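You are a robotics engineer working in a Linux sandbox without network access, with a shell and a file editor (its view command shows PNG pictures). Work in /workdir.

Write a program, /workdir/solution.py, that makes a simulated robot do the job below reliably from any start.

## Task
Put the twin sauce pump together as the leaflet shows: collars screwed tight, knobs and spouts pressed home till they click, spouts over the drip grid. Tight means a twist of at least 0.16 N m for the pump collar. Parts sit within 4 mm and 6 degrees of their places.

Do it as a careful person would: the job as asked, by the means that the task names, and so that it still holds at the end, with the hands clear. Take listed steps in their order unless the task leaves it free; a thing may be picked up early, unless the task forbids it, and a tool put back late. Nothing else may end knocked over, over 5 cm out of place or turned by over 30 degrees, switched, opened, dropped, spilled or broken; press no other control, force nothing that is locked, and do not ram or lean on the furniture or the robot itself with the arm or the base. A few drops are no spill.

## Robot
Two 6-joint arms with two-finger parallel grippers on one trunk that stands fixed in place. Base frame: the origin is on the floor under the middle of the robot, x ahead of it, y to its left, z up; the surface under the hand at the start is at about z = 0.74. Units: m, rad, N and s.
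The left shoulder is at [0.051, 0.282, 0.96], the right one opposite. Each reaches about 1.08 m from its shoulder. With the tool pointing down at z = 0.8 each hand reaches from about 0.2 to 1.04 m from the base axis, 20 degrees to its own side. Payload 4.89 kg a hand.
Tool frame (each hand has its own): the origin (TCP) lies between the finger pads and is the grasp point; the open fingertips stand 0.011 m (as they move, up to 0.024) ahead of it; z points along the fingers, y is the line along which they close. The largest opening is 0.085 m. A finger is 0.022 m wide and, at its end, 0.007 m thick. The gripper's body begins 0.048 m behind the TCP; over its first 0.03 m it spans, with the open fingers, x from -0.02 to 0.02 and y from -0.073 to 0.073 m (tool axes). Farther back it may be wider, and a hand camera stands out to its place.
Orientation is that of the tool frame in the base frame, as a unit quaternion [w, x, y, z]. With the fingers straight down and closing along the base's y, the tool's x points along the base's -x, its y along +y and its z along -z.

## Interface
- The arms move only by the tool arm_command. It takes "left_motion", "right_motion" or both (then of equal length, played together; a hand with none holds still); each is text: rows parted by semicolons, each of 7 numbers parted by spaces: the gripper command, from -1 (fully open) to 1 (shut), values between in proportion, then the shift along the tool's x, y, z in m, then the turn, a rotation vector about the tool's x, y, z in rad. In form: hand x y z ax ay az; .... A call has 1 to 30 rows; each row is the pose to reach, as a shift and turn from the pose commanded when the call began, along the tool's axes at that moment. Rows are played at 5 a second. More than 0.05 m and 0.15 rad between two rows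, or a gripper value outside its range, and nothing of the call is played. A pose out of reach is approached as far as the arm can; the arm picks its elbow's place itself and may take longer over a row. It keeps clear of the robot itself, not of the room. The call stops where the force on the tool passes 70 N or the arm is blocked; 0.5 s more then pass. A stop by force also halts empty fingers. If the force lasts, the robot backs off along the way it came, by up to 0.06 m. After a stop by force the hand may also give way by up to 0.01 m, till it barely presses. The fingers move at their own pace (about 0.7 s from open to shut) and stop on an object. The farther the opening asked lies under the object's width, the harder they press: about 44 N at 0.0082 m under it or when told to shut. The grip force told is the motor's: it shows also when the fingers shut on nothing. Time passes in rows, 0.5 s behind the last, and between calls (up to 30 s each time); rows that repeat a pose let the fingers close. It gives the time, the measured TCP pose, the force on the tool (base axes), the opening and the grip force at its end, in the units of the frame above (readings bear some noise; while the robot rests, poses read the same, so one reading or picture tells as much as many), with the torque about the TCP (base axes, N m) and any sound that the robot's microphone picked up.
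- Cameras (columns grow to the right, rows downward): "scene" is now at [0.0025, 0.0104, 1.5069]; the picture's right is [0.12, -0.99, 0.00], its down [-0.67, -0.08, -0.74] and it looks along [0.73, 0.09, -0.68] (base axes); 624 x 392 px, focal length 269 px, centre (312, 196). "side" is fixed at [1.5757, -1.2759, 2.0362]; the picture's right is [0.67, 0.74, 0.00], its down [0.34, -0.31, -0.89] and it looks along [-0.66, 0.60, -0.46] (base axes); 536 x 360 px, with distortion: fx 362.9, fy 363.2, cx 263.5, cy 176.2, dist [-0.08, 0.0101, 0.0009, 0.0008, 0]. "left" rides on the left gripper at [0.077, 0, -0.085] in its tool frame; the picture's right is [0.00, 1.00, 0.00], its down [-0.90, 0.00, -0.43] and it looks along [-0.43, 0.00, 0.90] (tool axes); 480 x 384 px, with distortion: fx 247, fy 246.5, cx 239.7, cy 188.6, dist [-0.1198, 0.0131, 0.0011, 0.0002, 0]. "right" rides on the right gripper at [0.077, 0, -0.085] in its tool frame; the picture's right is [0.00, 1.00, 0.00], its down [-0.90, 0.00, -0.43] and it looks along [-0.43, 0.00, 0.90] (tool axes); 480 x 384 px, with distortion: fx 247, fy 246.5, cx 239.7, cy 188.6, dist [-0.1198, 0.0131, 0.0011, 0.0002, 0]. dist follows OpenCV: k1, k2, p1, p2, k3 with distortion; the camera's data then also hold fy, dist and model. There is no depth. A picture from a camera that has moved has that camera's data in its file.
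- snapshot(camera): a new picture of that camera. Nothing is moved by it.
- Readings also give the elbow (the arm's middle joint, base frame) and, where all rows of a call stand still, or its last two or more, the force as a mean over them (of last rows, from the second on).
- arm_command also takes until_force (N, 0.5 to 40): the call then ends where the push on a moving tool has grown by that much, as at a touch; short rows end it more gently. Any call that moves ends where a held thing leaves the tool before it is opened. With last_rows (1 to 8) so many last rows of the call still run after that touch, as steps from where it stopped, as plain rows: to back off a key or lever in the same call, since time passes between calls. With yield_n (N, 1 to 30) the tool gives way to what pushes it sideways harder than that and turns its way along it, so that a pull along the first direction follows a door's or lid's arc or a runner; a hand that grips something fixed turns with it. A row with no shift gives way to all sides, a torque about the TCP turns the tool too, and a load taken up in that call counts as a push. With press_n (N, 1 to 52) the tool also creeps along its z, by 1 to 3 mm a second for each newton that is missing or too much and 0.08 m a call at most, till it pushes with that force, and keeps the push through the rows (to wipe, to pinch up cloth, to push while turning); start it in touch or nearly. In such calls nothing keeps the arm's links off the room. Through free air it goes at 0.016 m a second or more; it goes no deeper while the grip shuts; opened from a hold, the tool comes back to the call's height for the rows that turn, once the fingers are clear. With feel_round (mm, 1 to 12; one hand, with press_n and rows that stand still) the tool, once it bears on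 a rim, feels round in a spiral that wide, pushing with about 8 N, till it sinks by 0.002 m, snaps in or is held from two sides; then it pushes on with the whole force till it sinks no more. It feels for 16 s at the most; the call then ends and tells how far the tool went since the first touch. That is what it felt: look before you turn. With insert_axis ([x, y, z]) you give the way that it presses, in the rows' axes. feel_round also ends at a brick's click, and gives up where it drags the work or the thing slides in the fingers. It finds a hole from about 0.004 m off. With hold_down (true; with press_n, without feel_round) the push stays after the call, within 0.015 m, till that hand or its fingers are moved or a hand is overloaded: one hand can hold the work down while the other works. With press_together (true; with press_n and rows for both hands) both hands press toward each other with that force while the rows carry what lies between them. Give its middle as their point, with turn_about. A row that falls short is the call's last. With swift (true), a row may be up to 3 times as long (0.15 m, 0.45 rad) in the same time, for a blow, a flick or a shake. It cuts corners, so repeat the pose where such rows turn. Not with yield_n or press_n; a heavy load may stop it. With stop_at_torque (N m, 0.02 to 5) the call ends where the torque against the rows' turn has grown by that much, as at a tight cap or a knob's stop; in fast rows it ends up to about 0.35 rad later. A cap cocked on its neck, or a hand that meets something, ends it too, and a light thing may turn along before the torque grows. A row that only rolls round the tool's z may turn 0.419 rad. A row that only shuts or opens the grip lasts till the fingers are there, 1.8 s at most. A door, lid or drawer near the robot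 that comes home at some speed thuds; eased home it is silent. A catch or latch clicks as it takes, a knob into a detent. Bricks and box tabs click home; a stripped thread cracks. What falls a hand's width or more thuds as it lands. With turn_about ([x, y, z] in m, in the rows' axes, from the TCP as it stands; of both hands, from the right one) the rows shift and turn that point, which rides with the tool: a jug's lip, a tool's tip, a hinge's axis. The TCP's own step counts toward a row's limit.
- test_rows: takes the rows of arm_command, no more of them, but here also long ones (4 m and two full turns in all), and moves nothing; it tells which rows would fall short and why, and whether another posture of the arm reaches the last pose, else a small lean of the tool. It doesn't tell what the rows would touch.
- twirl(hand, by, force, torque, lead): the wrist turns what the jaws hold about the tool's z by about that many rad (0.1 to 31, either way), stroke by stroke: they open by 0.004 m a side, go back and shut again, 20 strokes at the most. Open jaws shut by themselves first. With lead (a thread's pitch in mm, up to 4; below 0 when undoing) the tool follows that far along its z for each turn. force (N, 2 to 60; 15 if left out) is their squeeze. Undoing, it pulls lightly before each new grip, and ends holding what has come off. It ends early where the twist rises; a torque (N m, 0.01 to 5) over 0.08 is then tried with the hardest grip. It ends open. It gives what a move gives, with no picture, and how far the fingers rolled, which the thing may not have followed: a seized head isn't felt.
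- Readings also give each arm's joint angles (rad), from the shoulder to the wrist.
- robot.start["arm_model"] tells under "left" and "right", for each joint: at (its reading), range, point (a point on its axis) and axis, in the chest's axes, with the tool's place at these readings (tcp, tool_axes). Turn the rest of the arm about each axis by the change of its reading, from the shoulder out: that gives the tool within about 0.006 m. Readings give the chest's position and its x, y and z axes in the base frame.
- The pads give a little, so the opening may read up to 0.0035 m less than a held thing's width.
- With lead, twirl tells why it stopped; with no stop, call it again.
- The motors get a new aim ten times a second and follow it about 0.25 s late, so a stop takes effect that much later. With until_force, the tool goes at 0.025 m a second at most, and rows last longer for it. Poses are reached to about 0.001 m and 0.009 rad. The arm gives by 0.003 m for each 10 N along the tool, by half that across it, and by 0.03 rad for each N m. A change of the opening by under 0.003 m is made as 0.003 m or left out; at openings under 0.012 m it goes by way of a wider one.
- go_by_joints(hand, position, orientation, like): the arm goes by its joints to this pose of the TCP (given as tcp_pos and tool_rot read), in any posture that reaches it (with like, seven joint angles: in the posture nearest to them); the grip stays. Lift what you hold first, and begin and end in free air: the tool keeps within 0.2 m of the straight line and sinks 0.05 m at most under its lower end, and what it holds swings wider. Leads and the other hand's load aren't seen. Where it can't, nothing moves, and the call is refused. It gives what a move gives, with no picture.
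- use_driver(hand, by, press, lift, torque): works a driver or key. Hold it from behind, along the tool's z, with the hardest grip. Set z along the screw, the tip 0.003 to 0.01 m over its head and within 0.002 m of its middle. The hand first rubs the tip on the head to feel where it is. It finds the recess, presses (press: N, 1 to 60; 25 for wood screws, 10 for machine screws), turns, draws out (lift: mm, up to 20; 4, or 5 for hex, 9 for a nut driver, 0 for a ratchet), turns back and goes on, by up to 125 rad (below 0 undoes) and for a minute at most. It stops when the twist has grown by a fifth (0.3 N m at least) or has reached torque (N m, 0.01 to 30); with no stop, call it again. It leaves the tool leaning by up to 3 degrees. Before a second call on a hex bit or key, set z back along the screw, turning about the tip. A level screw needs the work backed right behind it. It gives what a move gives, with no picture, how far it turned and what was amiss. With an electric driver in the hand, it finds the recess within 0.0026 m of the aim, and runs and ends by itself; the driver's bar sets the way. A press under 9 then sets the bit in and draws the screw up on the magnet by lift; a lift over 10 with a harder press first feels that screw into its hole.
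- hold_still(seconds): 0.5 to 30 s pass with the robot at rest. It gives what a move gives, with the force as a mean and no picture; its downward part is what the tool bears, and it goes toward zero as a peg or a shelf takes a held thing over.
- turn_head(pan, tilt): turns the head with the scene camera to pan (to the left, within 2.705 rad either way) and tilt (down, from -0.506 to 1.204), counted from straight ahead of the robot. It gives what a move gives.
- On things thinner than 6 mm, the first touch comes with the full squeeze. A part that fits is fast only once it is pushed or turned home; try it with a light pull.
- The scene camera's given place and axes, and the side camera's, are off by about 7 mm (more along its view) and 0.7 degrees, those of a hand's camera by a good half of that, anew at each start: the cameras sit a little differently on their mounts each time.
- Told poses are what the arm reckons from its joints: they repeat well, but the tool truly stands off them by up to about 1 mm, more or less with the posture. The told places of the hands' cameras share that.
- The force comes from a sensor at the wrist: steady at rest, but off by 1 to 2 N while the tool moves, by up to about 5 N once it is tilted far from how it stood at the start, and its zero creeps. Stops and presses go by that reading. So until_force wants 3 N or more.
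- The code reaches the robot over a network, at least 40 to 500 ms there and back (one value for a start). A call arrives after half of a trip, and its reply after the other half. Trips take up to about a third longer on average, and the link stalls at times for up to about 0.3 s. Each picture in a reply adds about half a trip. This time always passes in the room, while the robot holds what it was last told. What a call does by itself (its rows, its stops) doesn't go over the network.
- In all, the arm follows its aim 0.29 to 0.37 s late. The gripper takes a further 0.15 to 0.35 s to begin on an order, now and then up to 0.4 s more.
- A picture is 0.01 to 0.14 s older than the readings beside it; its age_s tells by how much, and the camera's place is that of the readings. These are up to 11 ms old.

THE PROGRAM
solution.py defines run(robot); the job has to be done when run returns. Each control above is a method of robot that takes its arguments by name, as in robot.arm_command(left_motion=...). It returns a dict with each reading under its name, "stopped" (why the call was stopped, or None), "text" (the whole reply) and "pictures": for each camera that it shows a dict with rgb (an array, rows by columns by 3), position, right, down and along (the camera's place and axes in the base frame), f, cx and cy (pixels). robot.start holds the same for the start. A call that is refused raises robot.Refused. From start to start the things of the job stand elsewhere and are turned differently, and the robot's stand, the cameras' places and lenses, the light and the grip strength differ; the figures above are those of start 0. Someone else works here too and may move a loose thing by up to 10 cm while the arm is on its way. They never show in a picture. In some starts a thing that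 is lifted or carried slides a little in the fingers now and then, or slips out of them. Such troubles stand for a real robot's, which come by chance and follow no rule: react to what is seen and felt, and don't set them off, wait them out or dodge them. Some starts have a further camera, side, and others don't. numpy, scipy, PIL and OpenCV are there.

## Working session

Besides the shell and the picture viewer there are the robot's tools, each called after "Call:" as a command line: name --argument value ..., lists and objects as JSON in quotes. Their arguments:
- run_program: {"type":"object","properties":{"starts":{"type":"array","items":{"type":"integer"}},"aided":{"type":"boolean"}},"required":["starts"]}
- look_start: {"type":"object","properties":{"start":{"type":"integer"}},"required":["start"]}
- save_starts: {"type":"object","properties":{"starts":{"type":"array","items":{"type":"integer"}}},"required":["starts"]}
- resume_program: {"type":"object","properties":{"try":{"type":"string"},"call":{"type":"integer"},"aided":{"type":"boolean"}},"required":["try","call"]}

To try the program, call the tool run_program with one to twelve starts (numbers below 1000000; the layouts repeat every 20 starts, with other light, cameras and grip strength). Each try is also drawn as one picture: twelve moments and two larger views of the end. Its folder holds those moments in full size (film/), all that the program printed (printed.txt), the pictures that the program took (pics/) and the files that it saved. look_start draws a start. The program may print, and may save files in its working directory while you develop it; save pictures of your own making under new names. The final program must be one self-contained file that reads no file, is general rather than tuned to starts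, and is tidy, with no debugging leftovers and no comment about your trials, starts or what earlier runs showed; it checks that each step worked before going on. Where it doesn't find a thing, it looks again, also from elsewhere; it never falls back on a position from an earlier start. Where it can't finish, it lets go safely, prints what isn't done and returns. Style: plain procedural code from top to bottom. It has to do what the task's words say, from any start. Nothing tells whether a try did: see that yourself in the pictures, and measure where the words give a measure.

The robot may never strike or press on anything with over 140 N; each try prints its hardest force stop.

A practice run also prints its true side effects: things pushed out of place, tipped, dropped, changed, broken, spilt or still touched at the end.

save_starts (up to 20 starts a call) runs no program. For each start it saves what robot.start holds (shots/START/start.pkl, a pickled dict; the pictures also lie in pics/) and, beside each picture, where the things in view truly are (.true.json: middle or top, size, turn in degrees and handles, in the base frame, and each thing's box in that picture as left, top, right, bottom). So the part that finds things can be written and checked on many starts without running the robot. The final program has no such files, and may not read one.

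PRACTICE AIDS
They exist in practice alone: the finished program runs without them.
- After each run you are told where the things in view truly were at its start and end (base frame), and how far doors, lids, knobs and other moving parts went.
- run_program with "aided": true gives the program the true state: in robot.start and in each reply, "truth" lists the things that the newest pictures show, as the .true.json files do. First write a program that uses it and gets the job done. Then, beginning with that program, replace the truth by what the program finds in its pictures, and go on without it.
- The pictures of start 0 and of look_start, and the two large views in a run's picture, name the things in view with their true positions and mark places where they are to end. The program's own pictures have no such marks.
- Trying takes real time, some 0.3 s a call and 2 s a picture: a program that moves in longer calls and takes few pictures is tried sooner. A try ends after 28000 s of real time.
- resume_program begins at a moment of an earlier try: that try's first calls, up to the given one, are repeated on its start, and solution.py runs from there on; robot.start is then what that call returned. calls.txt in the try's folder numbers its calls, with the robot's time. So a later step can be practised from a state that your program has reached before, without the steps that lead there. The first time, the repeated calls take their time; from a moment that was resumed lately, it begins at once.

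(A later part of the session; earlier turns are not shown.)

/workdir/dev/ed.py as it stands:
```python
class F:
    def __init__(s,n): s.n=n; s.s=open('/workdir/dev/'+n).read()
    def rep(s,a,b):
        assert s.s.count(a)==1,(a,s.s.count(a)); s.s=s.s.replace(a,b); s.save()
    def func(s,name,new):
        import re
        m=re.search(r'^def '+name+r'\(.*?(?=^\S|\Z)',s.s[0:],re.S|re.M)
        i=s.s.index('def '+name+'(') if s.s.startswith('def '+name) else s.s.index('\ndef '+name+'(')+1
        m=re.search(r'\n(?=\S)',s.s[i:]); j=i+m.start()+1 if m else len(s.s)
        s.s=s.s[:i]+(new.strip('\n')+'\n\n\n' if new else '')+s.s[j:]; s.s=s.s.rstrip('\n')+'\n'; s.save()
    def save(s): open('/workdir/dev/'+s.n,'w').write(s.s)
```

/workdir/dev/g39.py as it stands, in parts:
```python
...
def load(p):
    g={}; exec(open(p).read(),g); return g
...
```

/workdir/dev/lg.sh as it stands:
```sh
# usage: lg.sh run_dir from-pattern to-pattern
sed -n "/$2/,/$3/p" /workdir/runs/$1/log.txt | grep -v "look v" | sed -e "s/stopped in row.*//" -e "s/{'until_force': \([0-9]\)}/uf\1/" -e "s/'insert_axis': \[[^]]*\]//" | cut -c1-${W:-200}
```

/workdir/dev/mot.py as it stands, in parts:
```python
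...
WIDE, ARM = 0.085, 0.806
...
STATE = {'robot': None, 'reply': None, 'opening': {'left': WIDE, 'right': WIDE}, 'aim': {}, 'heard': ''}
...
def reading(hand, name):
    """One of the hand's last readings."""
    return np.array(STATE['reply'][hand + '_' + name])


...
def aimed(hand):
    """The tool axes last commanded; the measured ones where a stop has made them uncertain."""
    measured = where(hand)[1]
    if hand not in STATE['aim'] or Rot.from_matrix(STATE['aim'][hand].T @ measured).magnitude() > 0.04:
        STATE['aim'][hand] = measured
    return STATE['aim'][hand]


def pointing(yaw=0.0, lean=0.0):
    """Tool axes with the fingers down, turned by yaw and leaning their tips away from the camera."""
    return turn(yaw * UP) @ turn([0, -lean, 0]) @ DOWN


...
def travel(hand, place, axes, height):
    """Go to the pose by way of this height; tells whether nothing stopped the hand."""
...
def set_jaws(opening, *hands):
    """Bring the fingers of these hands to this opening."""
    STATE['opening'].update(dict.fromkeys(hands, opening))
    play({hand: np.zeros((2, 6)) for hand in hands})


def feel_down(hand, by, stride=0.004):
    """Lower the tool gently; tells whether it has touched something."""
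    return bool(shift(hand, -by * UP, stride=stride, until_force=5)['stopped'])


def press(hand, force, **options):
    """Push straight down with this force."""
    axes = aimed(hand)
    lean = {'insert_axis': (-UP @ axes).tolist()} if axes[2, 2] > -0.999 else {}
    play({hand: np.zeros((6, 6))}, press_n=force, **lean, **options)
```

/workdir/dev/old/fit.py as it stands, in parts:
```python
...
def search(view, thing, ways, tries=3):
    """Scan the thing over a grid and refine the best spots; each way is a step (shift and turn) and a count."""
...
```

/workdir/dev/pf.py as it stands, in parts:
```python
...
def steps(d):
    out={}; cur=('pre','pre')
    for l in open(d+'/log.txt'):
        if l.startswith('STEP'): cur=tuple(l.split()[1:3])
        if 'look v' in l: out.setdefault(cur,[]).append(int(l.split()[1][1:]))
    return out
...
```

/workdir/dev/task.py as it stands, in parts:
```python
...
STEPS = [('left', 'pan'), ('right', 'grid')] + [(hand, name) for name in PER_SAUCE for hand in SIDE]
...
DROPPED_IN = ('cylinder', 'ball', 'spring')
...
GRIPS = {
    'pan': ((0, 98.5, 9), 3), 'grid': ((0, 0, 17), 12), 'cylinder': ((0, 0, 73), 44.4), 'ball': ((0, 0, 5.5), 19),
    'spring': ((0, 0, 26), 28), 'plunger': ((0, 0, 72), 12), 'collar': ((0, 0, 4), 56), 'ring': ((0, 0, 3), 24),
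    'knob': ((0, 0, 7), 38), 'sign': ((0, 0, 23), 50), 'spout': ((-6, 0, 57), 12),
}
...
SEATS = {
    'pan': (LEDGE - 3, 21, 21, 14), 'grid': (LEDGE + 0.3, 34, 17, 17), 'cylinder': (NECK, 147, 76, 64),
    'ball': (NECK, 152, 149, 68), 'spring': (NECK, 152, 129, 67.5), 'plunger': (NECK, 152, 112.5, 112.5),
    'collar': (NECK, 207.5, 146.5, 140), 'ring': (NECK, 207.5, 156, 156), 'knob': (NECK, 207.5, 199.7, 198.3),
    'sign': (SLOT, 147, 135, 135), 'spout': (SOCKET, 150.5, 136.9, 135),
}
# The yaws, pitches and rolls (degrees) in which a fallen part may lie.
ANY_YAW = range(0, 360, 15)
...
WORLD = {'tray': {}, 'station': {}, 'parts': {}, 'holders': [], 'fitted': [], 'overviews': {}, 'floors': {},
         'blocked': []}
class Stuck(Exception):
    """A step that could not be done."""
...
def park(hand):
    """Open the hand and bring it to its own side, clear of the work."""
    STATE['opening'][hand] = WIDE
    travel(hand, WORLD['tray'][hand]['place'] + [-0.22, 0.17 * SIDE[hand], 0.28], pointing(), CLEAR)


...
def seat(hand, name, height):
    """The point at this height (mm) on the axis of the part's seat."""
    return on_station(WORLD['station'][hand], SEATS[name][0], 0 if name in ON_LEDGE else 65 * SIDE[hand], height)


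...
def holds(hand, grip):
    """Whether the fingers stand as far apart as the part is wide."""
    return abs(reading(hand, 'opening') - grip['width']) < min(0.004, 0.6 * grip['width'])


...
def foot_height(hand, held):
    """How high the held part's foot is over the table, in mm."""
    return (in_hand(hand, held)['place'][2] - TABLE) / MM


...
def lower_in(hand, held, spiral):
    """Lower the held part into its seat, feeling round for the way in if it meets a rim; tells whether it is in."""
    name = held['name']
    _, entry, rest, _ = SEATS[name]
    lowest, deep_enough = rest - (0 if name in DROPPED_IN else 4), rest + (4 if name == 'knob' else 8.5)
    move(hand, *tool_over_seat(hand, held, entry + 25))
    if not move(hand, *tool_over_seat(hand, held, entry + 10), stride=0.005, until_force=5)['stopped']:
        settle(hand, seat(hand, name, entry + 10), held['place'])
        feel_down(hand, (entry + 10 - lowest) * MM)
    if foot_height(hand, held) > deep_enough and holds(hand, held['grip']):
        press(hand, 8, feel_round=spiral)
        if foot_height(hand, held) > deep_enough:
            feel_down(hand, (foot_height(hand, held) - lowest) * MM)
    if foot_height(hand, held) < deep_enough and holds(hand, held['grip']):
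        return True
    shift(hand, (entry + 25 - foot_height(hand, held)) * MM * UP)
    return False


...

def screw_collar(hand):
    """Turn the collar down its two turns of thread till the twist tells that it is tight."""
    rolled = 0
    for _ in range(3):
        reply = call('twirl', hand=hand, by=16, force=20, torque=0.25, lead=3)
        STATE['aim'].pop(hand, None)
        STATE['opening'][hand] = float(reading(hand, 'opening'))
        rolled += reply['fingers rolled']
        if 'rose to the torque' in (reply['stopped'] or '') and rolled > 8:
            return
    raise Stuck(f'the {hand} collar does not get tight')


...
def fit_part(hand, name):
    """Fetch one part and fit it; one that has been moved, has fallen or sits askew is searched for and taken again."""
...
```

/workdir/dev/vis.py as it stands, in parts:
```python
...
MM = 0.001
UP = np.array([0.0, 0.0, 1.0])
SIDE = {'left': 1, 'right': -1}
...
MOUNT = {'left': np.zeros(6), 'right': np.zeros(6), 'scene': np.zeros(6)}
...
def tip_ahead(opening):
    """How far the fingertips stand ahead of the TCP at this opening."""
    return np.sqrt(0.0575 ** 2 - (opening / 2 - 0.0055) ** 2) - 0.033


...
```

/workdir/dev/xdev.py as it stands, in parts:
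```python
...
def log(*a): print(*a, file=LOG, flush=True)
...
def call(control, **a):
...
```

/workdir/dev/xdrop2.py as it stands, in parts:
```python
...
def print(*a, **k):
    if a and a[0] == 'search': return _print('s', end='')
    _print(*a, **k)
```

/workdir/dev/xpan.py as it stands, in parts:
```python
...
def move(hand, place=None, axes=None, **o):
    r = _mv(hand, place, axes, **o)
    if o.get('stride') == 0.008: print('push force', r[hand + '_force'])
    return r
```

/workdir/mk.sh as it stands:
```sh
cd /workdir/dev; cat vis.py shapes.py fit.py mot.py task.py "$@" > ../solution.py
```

View /workdir/pics/a.png

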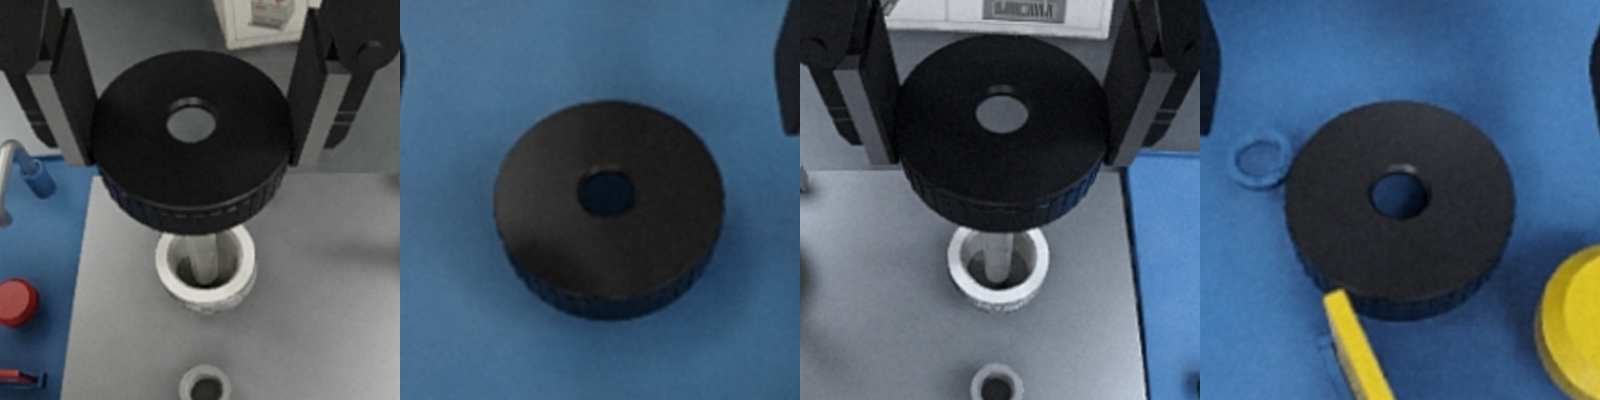

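```bash
cd /workdir/dev; cat xpan.py; grep -l "state_" x*.py; python3 - <<'E'
from ed import F
t=F('task.py')
t.rep("""    lowest, deep_enough = rest - (0 if name in DROPPED_IN else 4), rest + (4 if name == 'knob' else 8.5)
""","""    lowest, deep_enough = rest - (0 if name in DROPPED_IN else 4), rest + LEEWAY.get(name, 8.5)
""")
t.rep("""# The yaws, pitches""","""# The parts that may catch on a rim just short of their seat, and how much too high (mm) they still count as set in.
LEEWAY = {'collar': 2, 'knob': 4}
# The yaws, pitches""")
t.func('screw_collar','''
def regrip_collar(hand, held):
    """Take the collar anew where it sits on its neck and ease it onto the thread; tells whether it is held."""
    width = held['grip']['width']
    place = seat(hand, 'collar', SEATS['collar'][2] + GRIPS['collar'][0][2]) + tip_ahead(width) * UP
    set_jaws(WIDE, hand)
    travel(hand, place + 0.025 * UP, pointing(), place[2] + 0.025)
    if not move(hand, place, stride=0.005, until_force=5)['stopped']:
        set_jaws(width - 0.014, hand)
    if holds(hand, held['grip']):
        press(hand, 8, feel_round=3)
    return holds(hand, held['grip'])


def screw_collar(hand, held):
    """Turn the collar down its two turns of thread till the twist tells that it is tight."""
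    rolled = 0
    for _ in range(4):
        reply = call('twirl', hand=hand, by=16, force=20, torque=0.25, lead=3)
        STATE['aim'].pop(hand, None)
        STATE['opening'][hand] = float(reading(hand, 'opening'))
        rolled += reply['fingers rolled']
        if 'rose to the torque' in (reply['stopped'] or '') and rolled > 8:
            return
        if not regrip_collar(hand, held):
            break
    raise Stuck(f'the {hand} collar does not get tight')
''')
t.rep("screw_collar(hand)\n    fast","screw_collar(hand, held)\n    fast")
E
grep -n "right collar\|left collar" ../runs/032_start1{09,14,11}/log.txt | grep STEP; sed -n '376,377p' ../runs/032_start109/calls.txt
```

```text
# ---- dev: pan offsets
STEPS[2:] = []
_tos = tool_over_seat
def tool_over_seat(hand, held, height):
    p, a = _tos(hand, held, height)
    return p + OFFS() * (held['name'] == 'pan'), a
_settle = settle
def settle(hand, goal, point=np.zeros(3)):
    _settle(hand, goal + OFFS() * (hand == 'left'), point)
def OFFS():
    k = int(STATE['robot'].start['pictures']['scene']['rgb'].astype(int).sum()) % 4
    return np.array([0, (-2.5, 2.5, -1.8, 1.8)[k] * MM, 0])
wrap('nudge_pan', None, lambda hand: print('offset', mm(OFFS())))
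_mv = move
def move(hand, place=None, axes=None, **o):
    r = _mv(hand, place, axes, **o)
    if o.get('stride') == 0.008: print('push force', r[hand + '_force'])
    return r
xdev.py
xprobe.py
../runs/032_start109/log.txt:243:STEP left collar call 376 t 738.9
../runs/032_start114/log.txt:230:STEP left collar call 364 t 619.7
../runs/032_start114/log.txt:246:STEP right collar call 394 t 729.9
../runs/032_start111/log.txt:231:STEP left collar call 365 t 619.1
../runs/032_start111/log.txt:247:STEP right collar call 395 t 725.5
376 738.9 s arm_command
377 742.3 s arm_command
```

```bash
cd /workdir/dev; cat xprobe.py | head -40
```

```text
def run(robot):
    S = pickle.load(open('/workdir/runs/026_start0/state_left_pan.pk', 'rb'))
    STATE.update(robot=robot, reply=robot.start, **S['state']); WORLD.update(S['world']); MOUNT.update(S['mount'])
    st = WORLD['station']['right']; hand = 'right'
    print(mm(st['place']), rv(st['axes']))
    for yaw, opening, gaps in ((1.57, 0.02, (25, 35, 42, 48, 54, 60, 66)), (0, 0.037, (45, 55, 62, 70)), (0.78, 0.037, (50, 60))):
        STATE['opening'][hand] = opening
        for gap in gaps:
            top = on_station(st, 50, -130 - gap, 0)
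            travel(hand, np.r_[top[:2], 0.92], pointing(yaw), 0.92)
            r = move(hand, np.r_[top[:2], 0.845 if gap > 30 else 0.86], stride=0.005, until_force=4)
            if not r['stopped']: r = move(hand, np.r_[top[:2], 0.772], stride=0.005, until_force=4)
            print(yaw, gap, bool(r['stopped']), 'back', round(874.5 - where(hand)[0][2] / MM, 1))
            move(hand, np.r_[top[:2], 0.92])
    move(hand, np.array([0.6, -0.25, 1.1]), pointing(1.57)); move('left', np.array([0.6, 0.15, 1.25]), pointing(-1.57, 0.9)); look('left')
    move(hand, None, pointing(0)); look('left')
```

```bash
cd /workdir/dev; cat > xres.py <<'E'

# ---- dev: resume
def assemble():
    S = pickle.load(open(f'/workdir/runs/{RES[0]}/state_{RES[1]}.pk', 'rb'))
    STATE.update(S['state']); WORLD.update(S['world']); MOUNT.update(S['mount'])
    for hand, name in [s for s in STEPS if s not in WORLD['fitted']][:RES[2]]:
        fit_part(hand, name)
        del WORLD['parts'][hand, name]
        WORLD['fitted'].append((hand, name))
        park(hand)
def clear_away(): pass
OFFSET = {}
_tos = tool_over_seat
def tool_over_seat(hand, held, height):
    p, a = _tos(hand, held, height)
    return p + np.array(OFFSET.get(hand, (0, 0, 0))) * MM, a
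_settle = settle
def settle(hand, goal, point):
    _settle(hand, goal + np.array(OFFSET.get(hand, (0, 0, 0))) * MM, point)
E
cat > /workdir/dev/xcfg.py <<'E'
RES = ('032_start109', 'left_collar', 2)
OFFSET.update(right=(1.5, 0.8, 0))
E
cd ..; sh mk.sh xdev.py xres.py xcfg.py
```

```text
(no output)
```

Call:
resume_program --try "032_start109" --call 376

```text
start 109: the program ran to its end; ended at 1031 s after 83 calls; force stops 0; side effects: none; picture: runs/033_start109/film.png
truly, at the start (base frame, m): sauce pump station middle [0.905, 0.051, 0.815], turned -89.0 degrees; pump cylinder middle [0.91, 0.44, 0.788], turned -90.0 degrees; valve ball middle [0.75, 0.355, 0.753], turned -90.0 degrees; pump spring middle [0.83, 0.44, 0.766], turned -90.0 degrees; pump plunger middle [0.91, 0.355, 0.791], turned -90.0 degrees; portion ring middle [0.75, 0.44, 0.751], turned -90.0 degrees; ketchup sign middle [0.75, 0.27, 0.765], turned -90.0 degrees; pump cylinder middle [0.91, -0.17, 0.788], turned -90.0 degrees; valve ball middle [0.75, -0.255, 0.753], turned -90.0 degrees; pump spring middle [0.83, -0.17, 0.766], turned -90.0 degrees; pump plunger middle [0.91, -0.255, 0.791], turned -90.0 degrees; portion ring middle [0.75, -0.17, 0.751], turned -90.0 degrees; mustard sign middle [0.75, -0.34, 0.765], turned -90.0 degrees; drip pan middle [0.685, 0.355, 0.754], turned -90.0 degrees; drip grid middle [0.685, -0.255, 0.76], turned -90.0 degrees; pump collar middle [0.83, 0.355, 0.752], turned -90.0 degrees
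truly, at the end (base frame, m): sauce pump station middle [0.739, 0.05, 0.815], turned -91.0 degrees; pump cylinder middle [0.79, 0.115, 0.848], turned -89.0 degrees; pump spring middle [0.79, 0.115, 0.83], turned -90.0 degrees; pump plunger middle [0.79, 0.115, 0.9], turned -92.0 degrees; portion ring middle [0.75, 0.44, 0.751], turned -90.0 degrees; ketchup sign middle [0.75, 0.27, 0.765], turned -90.0 degrees; pump cylinder middle [0.789, -0.016, 0.848], turned -92.0 degrees; pump plunger middle [0.789, -0.016, 0.9], turned -94.0 degrees; portion ring middle [0.75, -0.17, 0.751], turned -90.0 degrees; mustard sign middle [0.75, -0.34, 0.765], turned -90.0 degrees; drip pan middle [0.672, 0.05, 0.764], turned -91.0 degrees; drip grid middle [0.671, 0.05, 0.774], turned -91.0 degrees; pump collar middle [0.79, 0.114, 0.888], turned -83.0 degrees; red pump knob middle [0.807, 0.27, 0.756], turned -90.0 degrees; pump spout middle [0.89, 0.27, 0.785], turned -90.0 degrees; pump collar middle [0.788, -0.016, 0.888], turned 133.0 degrees
Not fitted: left ring, right ring, left knob, right knob, left sign, right sign, left spout, right spout
```

```bash
cd /workdir/dev; W=260 sh lg.sh 033_start109 "STEP left collar" "END" | grep -v "locate\|overview" | tr -s ' '
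```

```text
STEP left collar call 0 t 738.9
 8 left uf5 [830.4 356.3 809.4] F [-0.9, 0.1, 0.1] o 0.0744 g 0.0 
 11 left uf5 [830.5 356.3 767.8] F [-0.2, 0.2, 0.3] o 0.0744 g 0.1 
 take [ 0. -0.1 24.2] o 0.0559 [-0. -0. -0.1]
 19 left uf5 [791.1 113.6 982. ] F [-0.5, 0.5, -0.3] o 0.0559 g 45.4 
 25 left uf5 [790.9 114.3 915.2] F [-0.2, -0.5, 0.9] o 0.0559 g 45.8 
 foot [ 50.4 66.7 150.6]
 26 left {'press_n': 8, 'feel_round': 4} [790.3 113.3 912.4] F [-0.8, 0.1, 1.1] o 0.0564 g 45.7 
 foot [ 49.7 65.6 147.8]
 27 left {'hand': 'left', 'by': 16, 'force': 20, 'torque': 0.25, 'lead': 3} [789.8 113.5 907.1] F [-0.7, 0.0, -0.2] o 0.0696 g 0.0 the twist at the wrist rose to the torque asked for ['fingers rolled: 11.432', 'strokes: 6']
STEP right collar call 31 t 856.6
 39 right uf5 [ 830.8 -255.3 809.9] F [-0.6, -0.2, 1.5] o 0.0744 g 0.1 
 42 right uf5 [ 830.8 -255.5 767.8] F [-0.7, -0.2, 0.8] o 0.0744 g 0.1 
 take [ 0.8 0. 24.2] o 0.0559 [ 0. -0. 0.2]
 50 right uf5 [790.9 -14. 982.3] F [-0.1, -1.4, 1.0] o 0.0559 g 45.9 
 53 right uf5 [791. -15. 958.6] F [-0.2, -1.1, 1.6] o 0.0559 g 46.2 
 foot [ 51.3 -64.5 193.9]
 54 right {'press_n': 8, 'feel_round': 4} [792.9 -15.9 914.8] F [-0.8, -0.6, 1.0] o 0.0559 g 45.3 
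 foot [ 53. -65.4 150.1]
 55 right uf5 [792.9 -15.9 914.6] F [-0.8, -0.5, 1.0] o 0.0559 g 45.4 
 foot [ 53. -65.4 149.9]
 59 right uf5 [790.1 -15. 983.2] F [0.5, -0.4, 0.6] o 0.0559 g 45.0 
 65 right uf5 [790.9 -14.9 959.7] F [-0.3, -0.2, 1.5] o 0.0559 g 45.4 
 foot [ 51.9 -64.1 194.5]
 66 right {'press_n': 8, 'feel_round': 7} [794.9 -19.1 958.6] F [-1.4, -0.5, 7.3] o 0.0559 g 46.5 ['the right tool went since the first touch: [0.004, -0.0044, -0.0009]']
 foot [ 56. -68.2 193.4]
 67 right uf5 [794.9 -19.1 958.4] F [-0.7, -0.9, 2.1] o 0.0559 g 45.4 
 foot [ 56. -68.3 193.2]
 71 right uf5 [790.9 -15.8 983. ] F [-0.2, -0.7, 1.2] o 0.0559 g 46.0 
 77 right uf5 [790.1 -14.5 957.4] F [0.2, -1.0, 0.5] o 0.0559 g 45.7 
 foot [ 51.2 -63.5 192.2]
 78 right {'press_n': 8, 'feel_round': 10} [791.5 -15.6 912.5] F [-0.4, -0.8, 0.9] o 0.0559 g 46.1 
 foot [ 52.6 -64.7 147.3]
 79 right {'hand': 'right', 'by': 16, 'force': 20, 'torque': 0.25, 'lead': 3} [787.8 -15.9 907.9] F [-0.4, 0.2, 0.8] o 0.0701 g 0.0 the twist at the wrist rose to the torque asked for ['fingers rolled: 13.893', 'strokes: 7']
END 83 1030.4
```

```bash
cd /workdir/dev; grep "locate station" ../runs/033_start109/log.txt; cat > g41.py <<'E'
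__name__='x'
exec(open('lib.py').read())
def rv(R): return np.round(np.degrees(Rot.from_matrix(R).as_rotvec()),2)
for d in sorted(glob.glob('/workdir/runs/032_*')):
    st=steps(d); out={'left':[],'right':[]}
    for (h,n),vs in st.items():
        if h not in SIDE or not os.path.exists(f'{d}/state_{h}_{n}.pk'): continue
        v=lv(vs[0],d); out[h].append(rv(v['tool'][1]@pointing(0,0.15).T))
    for h in SIDE:
        a=np.array(out[h]); print(d[-3:],h[0],'x',a[:,0].round(1),'y',a[:,1].round(1)) if abs(a[:,:2]).max()>0.6 else print(d[-3:],h[0],abs(a).max(0))
E
python3 g41.py
```

```text
    locate station 0.004 [739.7  49.5 740.4] [ 0.   0.  -0.8] s 0.56 m 0.56 n 449 
    locate station 0.004 [740.   50.  740.5] [ 0.   0.  -0.6] s 0.54 m 0.54 n 470 
    locate station 0.004 [739.2  49.8 741. ] [ 0.   0.  -0.7] s 0.64 m 0.64 n 298 
    locate station 0.004 [739.1  49.6 741. ] [ 0.   0.  -0.7] s 0.63 m 0.63 n 292 
106 l [0.34 0.35 0.45]
106 r [0.37 0.35 0.33]
107 l x [-0.2 -0.1  0.1 -0.2  0.6  0.3 -0.1 -0.2 -0.  -0.7] y [ 0.1  0.2  0.1  0.1 -0.9 -0.5  0.1  0.4  0.7 -0.1]
107 r [0.29 0.35 0.71]
108 l [0.34 0.45 0.24]
108 r [0.36 0.24 0.33]
109 l x [ 0.2  0.2 -0.1  0.   1.7  1.6] y [ 0.1  0.1  0.1 -0.2 -0.1  0.2]
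109 r [0.11 0.47 0.57]
110 l [0.25 0.33 0.81]
110 r [0.41 0.33 0.61]
111 l [0.34 0.33 0.34]
111 r x [ 0.1  0.   0.1 -0.2 -1.6 -2.   0.1 -0.4 -0.2 -0.1] y [ 0.2 -0.   0.2  0.4 -0.1 -0.2  0.1 -0.  -0.2  0.1]
112 l [0.35 0.33 0.91]
112 r [0.33 0.35 1.05]
113 l [0.35 0.22 0.47]
113 r [0.49 0.33 0.42]
114 l [0.22 0.22 0.47]
114 r [0.23 0.35 0.33]
115 l [0.48 0.45 0.92]
115 r [0.39 0.12 0.67]
116 l [0.34 0.12 0.45]
116 r [0.25 0.35 0.36]
117 l [0.34 0.35 0.58]
117 r [0.34 0.35 0.59]
```

```bash
cd /workdir/dev; W=230 sh lg.sh 032_start109 "STEP left spring" "STEP right spring" | grep -v "overview\|locate" | tr -s ' '; W=230 sh lg.sh 032_start111 "STEP right spring" "STEP left plunger" | grep -v "overview\|locate"| tr -s ' '; W=230 sh lg.sh 032_start111 "STEP right collar" "STEP left ring" | grep -v "overview\|locate"| tr -s ' '; grep -h "stopped in row" ../runs/032_start109/log.txt | sed 's/.*stopped in row/stopped in row/' | cut -c1-130 | sed 's/[0-9.]\+/N/g' | sort | uniq -c
```

```text
STEP left spring call 247 t 492.7
 255 left uf5 [829.8 441. 838.1] F [0.0, 0.2, 0.1] o 0.0464 g 0.1 
 258 left uf5 [828.9 441.1 793.9] F [0.1, 0.1, 0.1] o 0.0464 g 0.1 
 take [-0.6 -0.1 50.2] o 0.0276 [-0. -0. -0.1]
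 266 left uf5 [790. 114.4 951.7] F [-0.2, 0.0, -0.6] o 0.0276 g 46.2 
 272 left uf5 [791. 114.6 941.9] F [-1.1, 0.0, 1.3] o 0.0276 g 45.6 
 foot [ 50.6 65.3 152.8]
 273 left {'press_n': 8, 'feel_round': 4} [792.4 112.8 935.4] F [-0.8, 0.4, -0.2] o 0.0276 g 45.4 
 foot [ 51.8 63.6 146.3]
 274 left uf5 [792.3 112.8 935.4] F [-1.0, 0.3, 0.8] o 0.0276 g 45.8 
 foot [ 51.8 63.6 146.3]
 278 left uf5 [789.9 114.4 951.9] F [-0.2, 0.7, -0.8] o 0.0276 g 45.6 
 280 left uf5 [790.2 114.3 935.4] F [-0.9, 0.3, 0.7] o 0.0276 g 46.0 
 foot [ 50.1 65. 145.8]
 281 left {'press_n': 8, 'feel_round': 7} [786.6 110.6 916.6] F [-1.0, 0.6, 1.2] o 0.0276 g 45.6 
 foot [ 46.4 62.7 127. ]
 SEATED left spring True
STEP right spring call 287 t 576.9
STEP right spring call 275 t 469.2
 283 right uf5 [ 835.7 -168.9 838.1] F [0.3, 0.0, 0.7] o 0.046 g 0.0 
 286 right uf5 [ 840.1 -170.2 793.4] F [0.0, 0.0, 0.4] o 0.046 g 0.1 
 take [-0. 0.2 49.5] o 0.0276 [ 0. 0. -0.1]
 294 right uf5 [787.7 -15.1 952. ] F [0.0, 0.0, 0.4] o 0.0276 g 36.5 
 300 right uf5 [787.6 -15. 941.5] F [0.5, 0.2, 0.5] o 0.0276 g 36.8 
 foot [ 49.9 -65.1 150.8]
 301 right {'press_n': 8, 'feel_round': 4} [793.2 -11.3 916.9] F [0.1, 0.7, 1.1] o 0.0276 g 36.6 
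 foot [ 55.5 -63.2 126.3]
 SEATED right spring True
STEP left plunger call 307 t 527.5
STEP right collar call 395 t 725.5
 403 right uf5 [ 835.7 -257.8 810.2] F [0.1, 0.6, 0.2] o 0.0744 g 0.2 
 406 right uf5 [ 835.3 -255.9 767.4] F [0.4, 0.2, 0.4] o 0.0744 g 0.0 
 take [ 0.4 0.1 23.4] o 0.056 [ 0. 0. -0.1]
 414 right uf5 [787.9 -15.1 982. ] F [0.3, 0.4, -0.3] o 0.056 g 37.4 
 420 right uf5 [788. -14.5 910.1] F [0.0, 3.5, 0.1] o 0.0564 g 36.4 
 foot [ 50. -65.6 145.7]
 421 right {'hand': 'right', 'by': 16, 'force': 20, 'torque': 0.25, 'lead': 3} [787.2 -14.5 904.1] F [-0.3, 0.9, -0.1] o 0.07 g 0.1 the twist at the wrist rose to the torque asked for ['fingers rolled: 12.13', 'strokes: 7']
STEP left ring call 425 t 835.4
      2 stopped in row N (left hand): it sank and bears again, or is held from two sides; the commanded pose is now th ['the left tool wen
      2 stopped in row N (left hand): the force on the tool changed by as much as was asked; the commanded pose now l 
      4 stopped in row N (left hand): the force on the tool changed by as much as was asked; the commanded pose now li 
      1 stopped in row N (right hand): the force on the tool changed by as much as was asked; the commanded pose now  
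      1 stopped in row N (right hand): the force on the tool changed by as much as was asked; the commanded pose now l 
```

```bash
cd /workdir/dev; python3 - <<'E'
from ed import F
t=F('mot.py')
t.rep(".magnitude() > 0.04:",".magnitude() > 0.012:")
t.rep("the measured ones where a stop has made them uncertain","the measured ones where a stop or a press has shifted them")
t=F('task.py')
t.rep("""    if foot_height(hand, held) > deep_enough and holds(hand, held['grip']):
        press(hand, 8, feel_round=spiral)
        if foot_height(hand, held) > deep_enough:
            feel_down(hand, (foot_height(hand, held) - lowest) * MM)
""","""    rim = np.inf
    while deep_enough < foot_height(hand, held) < rim - 3 and holds(hand, held['grip']):
        rim = foot_height(hand, held)
        press(hand, 8, feel_round=spiral)
        if foot_height(hand, held) > deep_enough:
            feel_down(hand, (foot_height(hand, held) - lowest) * MM)
""")
t.rep("feeling round for the way in if it meets a rim; tells","feeling round for the way in at each rim it meets; tells")
E
grep -h "locate spring 0.008\|STEP .* spring" ../runs/032_start111/log.txt
cat > g42.py <<'E'
import glob,re,numpy as np
# change between the two close looks and the survey, per part
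R={}
for d in sorted(glob.glob('/workdir/runs/032_*')+glob.glob('/workdir/runs/028_*')):
    cur=None
    for l in open(d+'/log.txt'):
        if l.startswith('STEP'): cur=tuple(l.split()[1:3]); P=[]
        elif cur and l.startswith(f'    locate {cur[1]} 0.008'):
            P.append((np.array(re.search(r'\[([^\]]*)\]',l).group(1).split(),float),float(re.search(r' s (\S+)',l).group(1))))
        elif cur and l.startswith('  take ['):
            if len(P)>=2: R.setdefault(cur[1],[]).append((np.linalg.norm(P[-1][0]-P[-2][0]),P[-2][1],P[-1][1],d[-3:]+cur[0][0]))
            P=[]
for k,v in R.items():
    v.sort(reverse=True); print(k,len(v),'median',round(np.median([a[0] for a in v]),1),[(round(float(a[0]),1),)+a[1:] for a in v[:4]])
E
python3 g42.py; for d in ../runs/032_* ../runs/028_*; do awk -v d=$d '/^STEP/{s=$2" "$3} /feel_round/{print s}' $d/log.txt; done | awk '{print $2}' | sort | uniq -c
```

```text
STEP left spring call 245 t 422.4
    locate spring 0.008 [830.  439.8 743.8] [ 0.   0.  -0.1] s 0.32 m 0.38 n 72 
    locate spring 0.008 [829.8 439.8 743.8] [ 0.   0.  -0.1] s 0.27 m 0.33 n 72 
STEP right spring call 275 t 469.2
    locate spring 0.008 [ 836.1 -168.9  744. ] [ 0.   0.  -0.1] s 0.21 m 0.31 n 72 
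    locate spring 0.008 [ 840.2 -170.1  744. ] [ 0.   0.  -0.1] s 0.25 m 0.39 n 72 
pan 19 median 0.6 [(2.9, 0.48, 0.5, '113l'), (2.7, 0.56, 0.58, '117l'), (2.7, 0.54, 0.52, '103l'), (2.2, 0.46, 0.46, '105l')]
grid 18 median 0.3 [(1.5, 0.55, 0.52, '100r'), (0.7, 0.6, 0.52, '105r'), (0.6, 0.65, 0.58, '101r'), (0.6, 0.56, 0.54, '102r')]
ball 36 median 0.8 [(2.4, 0.45, 0.44, '102l'), (2.0, 0.47, 0.49, '109r'), (1.7, 0.52, 0.48, '102r'), (1.7, 0.5, 0.47, '106r')]
spring 36 median 0.4 [(4.3, 0.21, 0.25, '111r'), (3.9, 0.26, 0.25, '107l'), (3.1, 0.28, 0.26, '108l'), (2.9, 0.2, 0.21, '103r')]
collar 35 median 0.2 [(0.8, 0.5, 0.47, '111l'), (0.7, 0.5, 0.44, '104l'), (0.6, 0.53, 0.47, '114r'), (0.6, 0.51, 0.51, '113r')]
ring 32 median 0.3 [(0.9, 0.57, 0.53, '102l'), (0.5, 0.55, 0.55, '111l'), (0.5, 0.58, 0.55, '117l'), (0.5, 0.55, 0.49, '100r')]
knob 32 median 0.2 [(0.6, 0.39, 0.39, '113r'), (0.6, 0.4, 0.44, '117r'), (0.6, 0.4, 0.43, '104l'), (0.5, 0.49, 0.5, '102r')]
sign 32 median 0.2 [(0.5, 0.73, 0.67, '106r'), (0.4, 0.69, 0.61, '105r'), (0.4, 0.74, 0.55, '111r'), (0.4, 0.59, 0.48, '101l')]
cylinder 2 median 41.3 [(43.5, 0.02, 0.67, '102r'), (39.2, 0.04, 0.74, '112l')]
      5 grid
      1 knob
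      1 ring
      5 sign
      3 spout
      7 spring
```

```bash
cd /workdir; ls; ls dev; cat mk.sh; wc -l dev/vis.py dev/shapes.py dev/fit.py dev/mot.py dev/task.py; cat dev/xcfg.py; cat dev/xres.py
```

```text
__pycache__
bak
dev
mk.sh
pics
runs
shots
show.py
show2.py
solution.py
start0
base.py
bundle.py
cal12.npy
cam.py
chk.py
dbg.py
e1.py
e10.py
e11.py
e2.py
e3.py
e4.py
e5.py
e6.py
e7.py
e8.py
e9.py
ed.py
f0.txt
f1.txt
fit.py
free0.pk
free1.pk
g1.py
g10.py
g11.py
g12.py
g13.py
g14.py
g15.py
g16.py
g17.py
g18.py
g19.py
g2.py
g20.py
g21.py
g22.py
g23.py
g24.py
g25.py
g26.py
g27.py
g28.py
g29.py
g3.py
g30.py
g31.py
g32.py
g33.py
g34.py
g35.py
g36.py
g37.py
g38.py
g39.py
g4.py
g40.py
g41.py
g42.py
g5.py
g6.py
g7.py
g8.py
g9.py
kin.py
lg.sh
lib.py
lq.sh
m1.py
m2.py
m3.py
m4.py
m5.py
meas.py
mot.py
o0.txt
o1.txt
old
pf.py
q.py
ref.pk
shapes.py
sheet.py
sm.py
t1.py
t10.py
t2.py
t3.py
t4.py
t5.py
t6.py
t7.py
t8.py
t9.py
task.py
vis.py
x12.py
xcfg.py
xdev.py
xdrop.py
xdrop2.py
xds.py
xe1.py
xe2.py
xneg.py
xpan.py
xprobe.py
xres.py
xside.py
cd /workdir/dev; cat vis.py shapes.py fit.py mot.py task.py "$@" > ../solution.py
  205 dev/vis.py
  127 dev/shapes.py
  196 dev/fit.py
  150 dev/mot.py
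  947 dev/task.py
 1625 total
RES = ('032_start109', 'left_collar', 2)
OFFSET.update(right=(1.5, 0.8, 0))

# ---- dev: resume
def assemble():
    S = pickle.load(open(f'/workdir/runs/{RES[0]}/state_{RES[1]}.pk', 'rb'))
    STATE.update(S['state']); WORLD.update(S['world']); MOUNT.update(S['mount'])
    for hand, name in [s for s in STEPS if s not in WORLD['fitted']][:RES[2]]:
        fit_part(hand, name)
        del WORLD['parts'][hand, name]
        WORLD['fitted'].append((hand, name))
        park(hand)
def clear_away(): pass
OFFSET = {}
_tos = tool_over_seat
def tool_over_seat(hand, held, height):
    p, a = _tos(hand, held, height)
    return p + np.array(OFFSET.get(hand, (0, 0, 0))) * MM, a
_settle = settle
def settle(hand, goal, point):
    _settle(hand, goal + np.array(OFFSET.get(hand, (0, 0, 0))) * MM, point)
```

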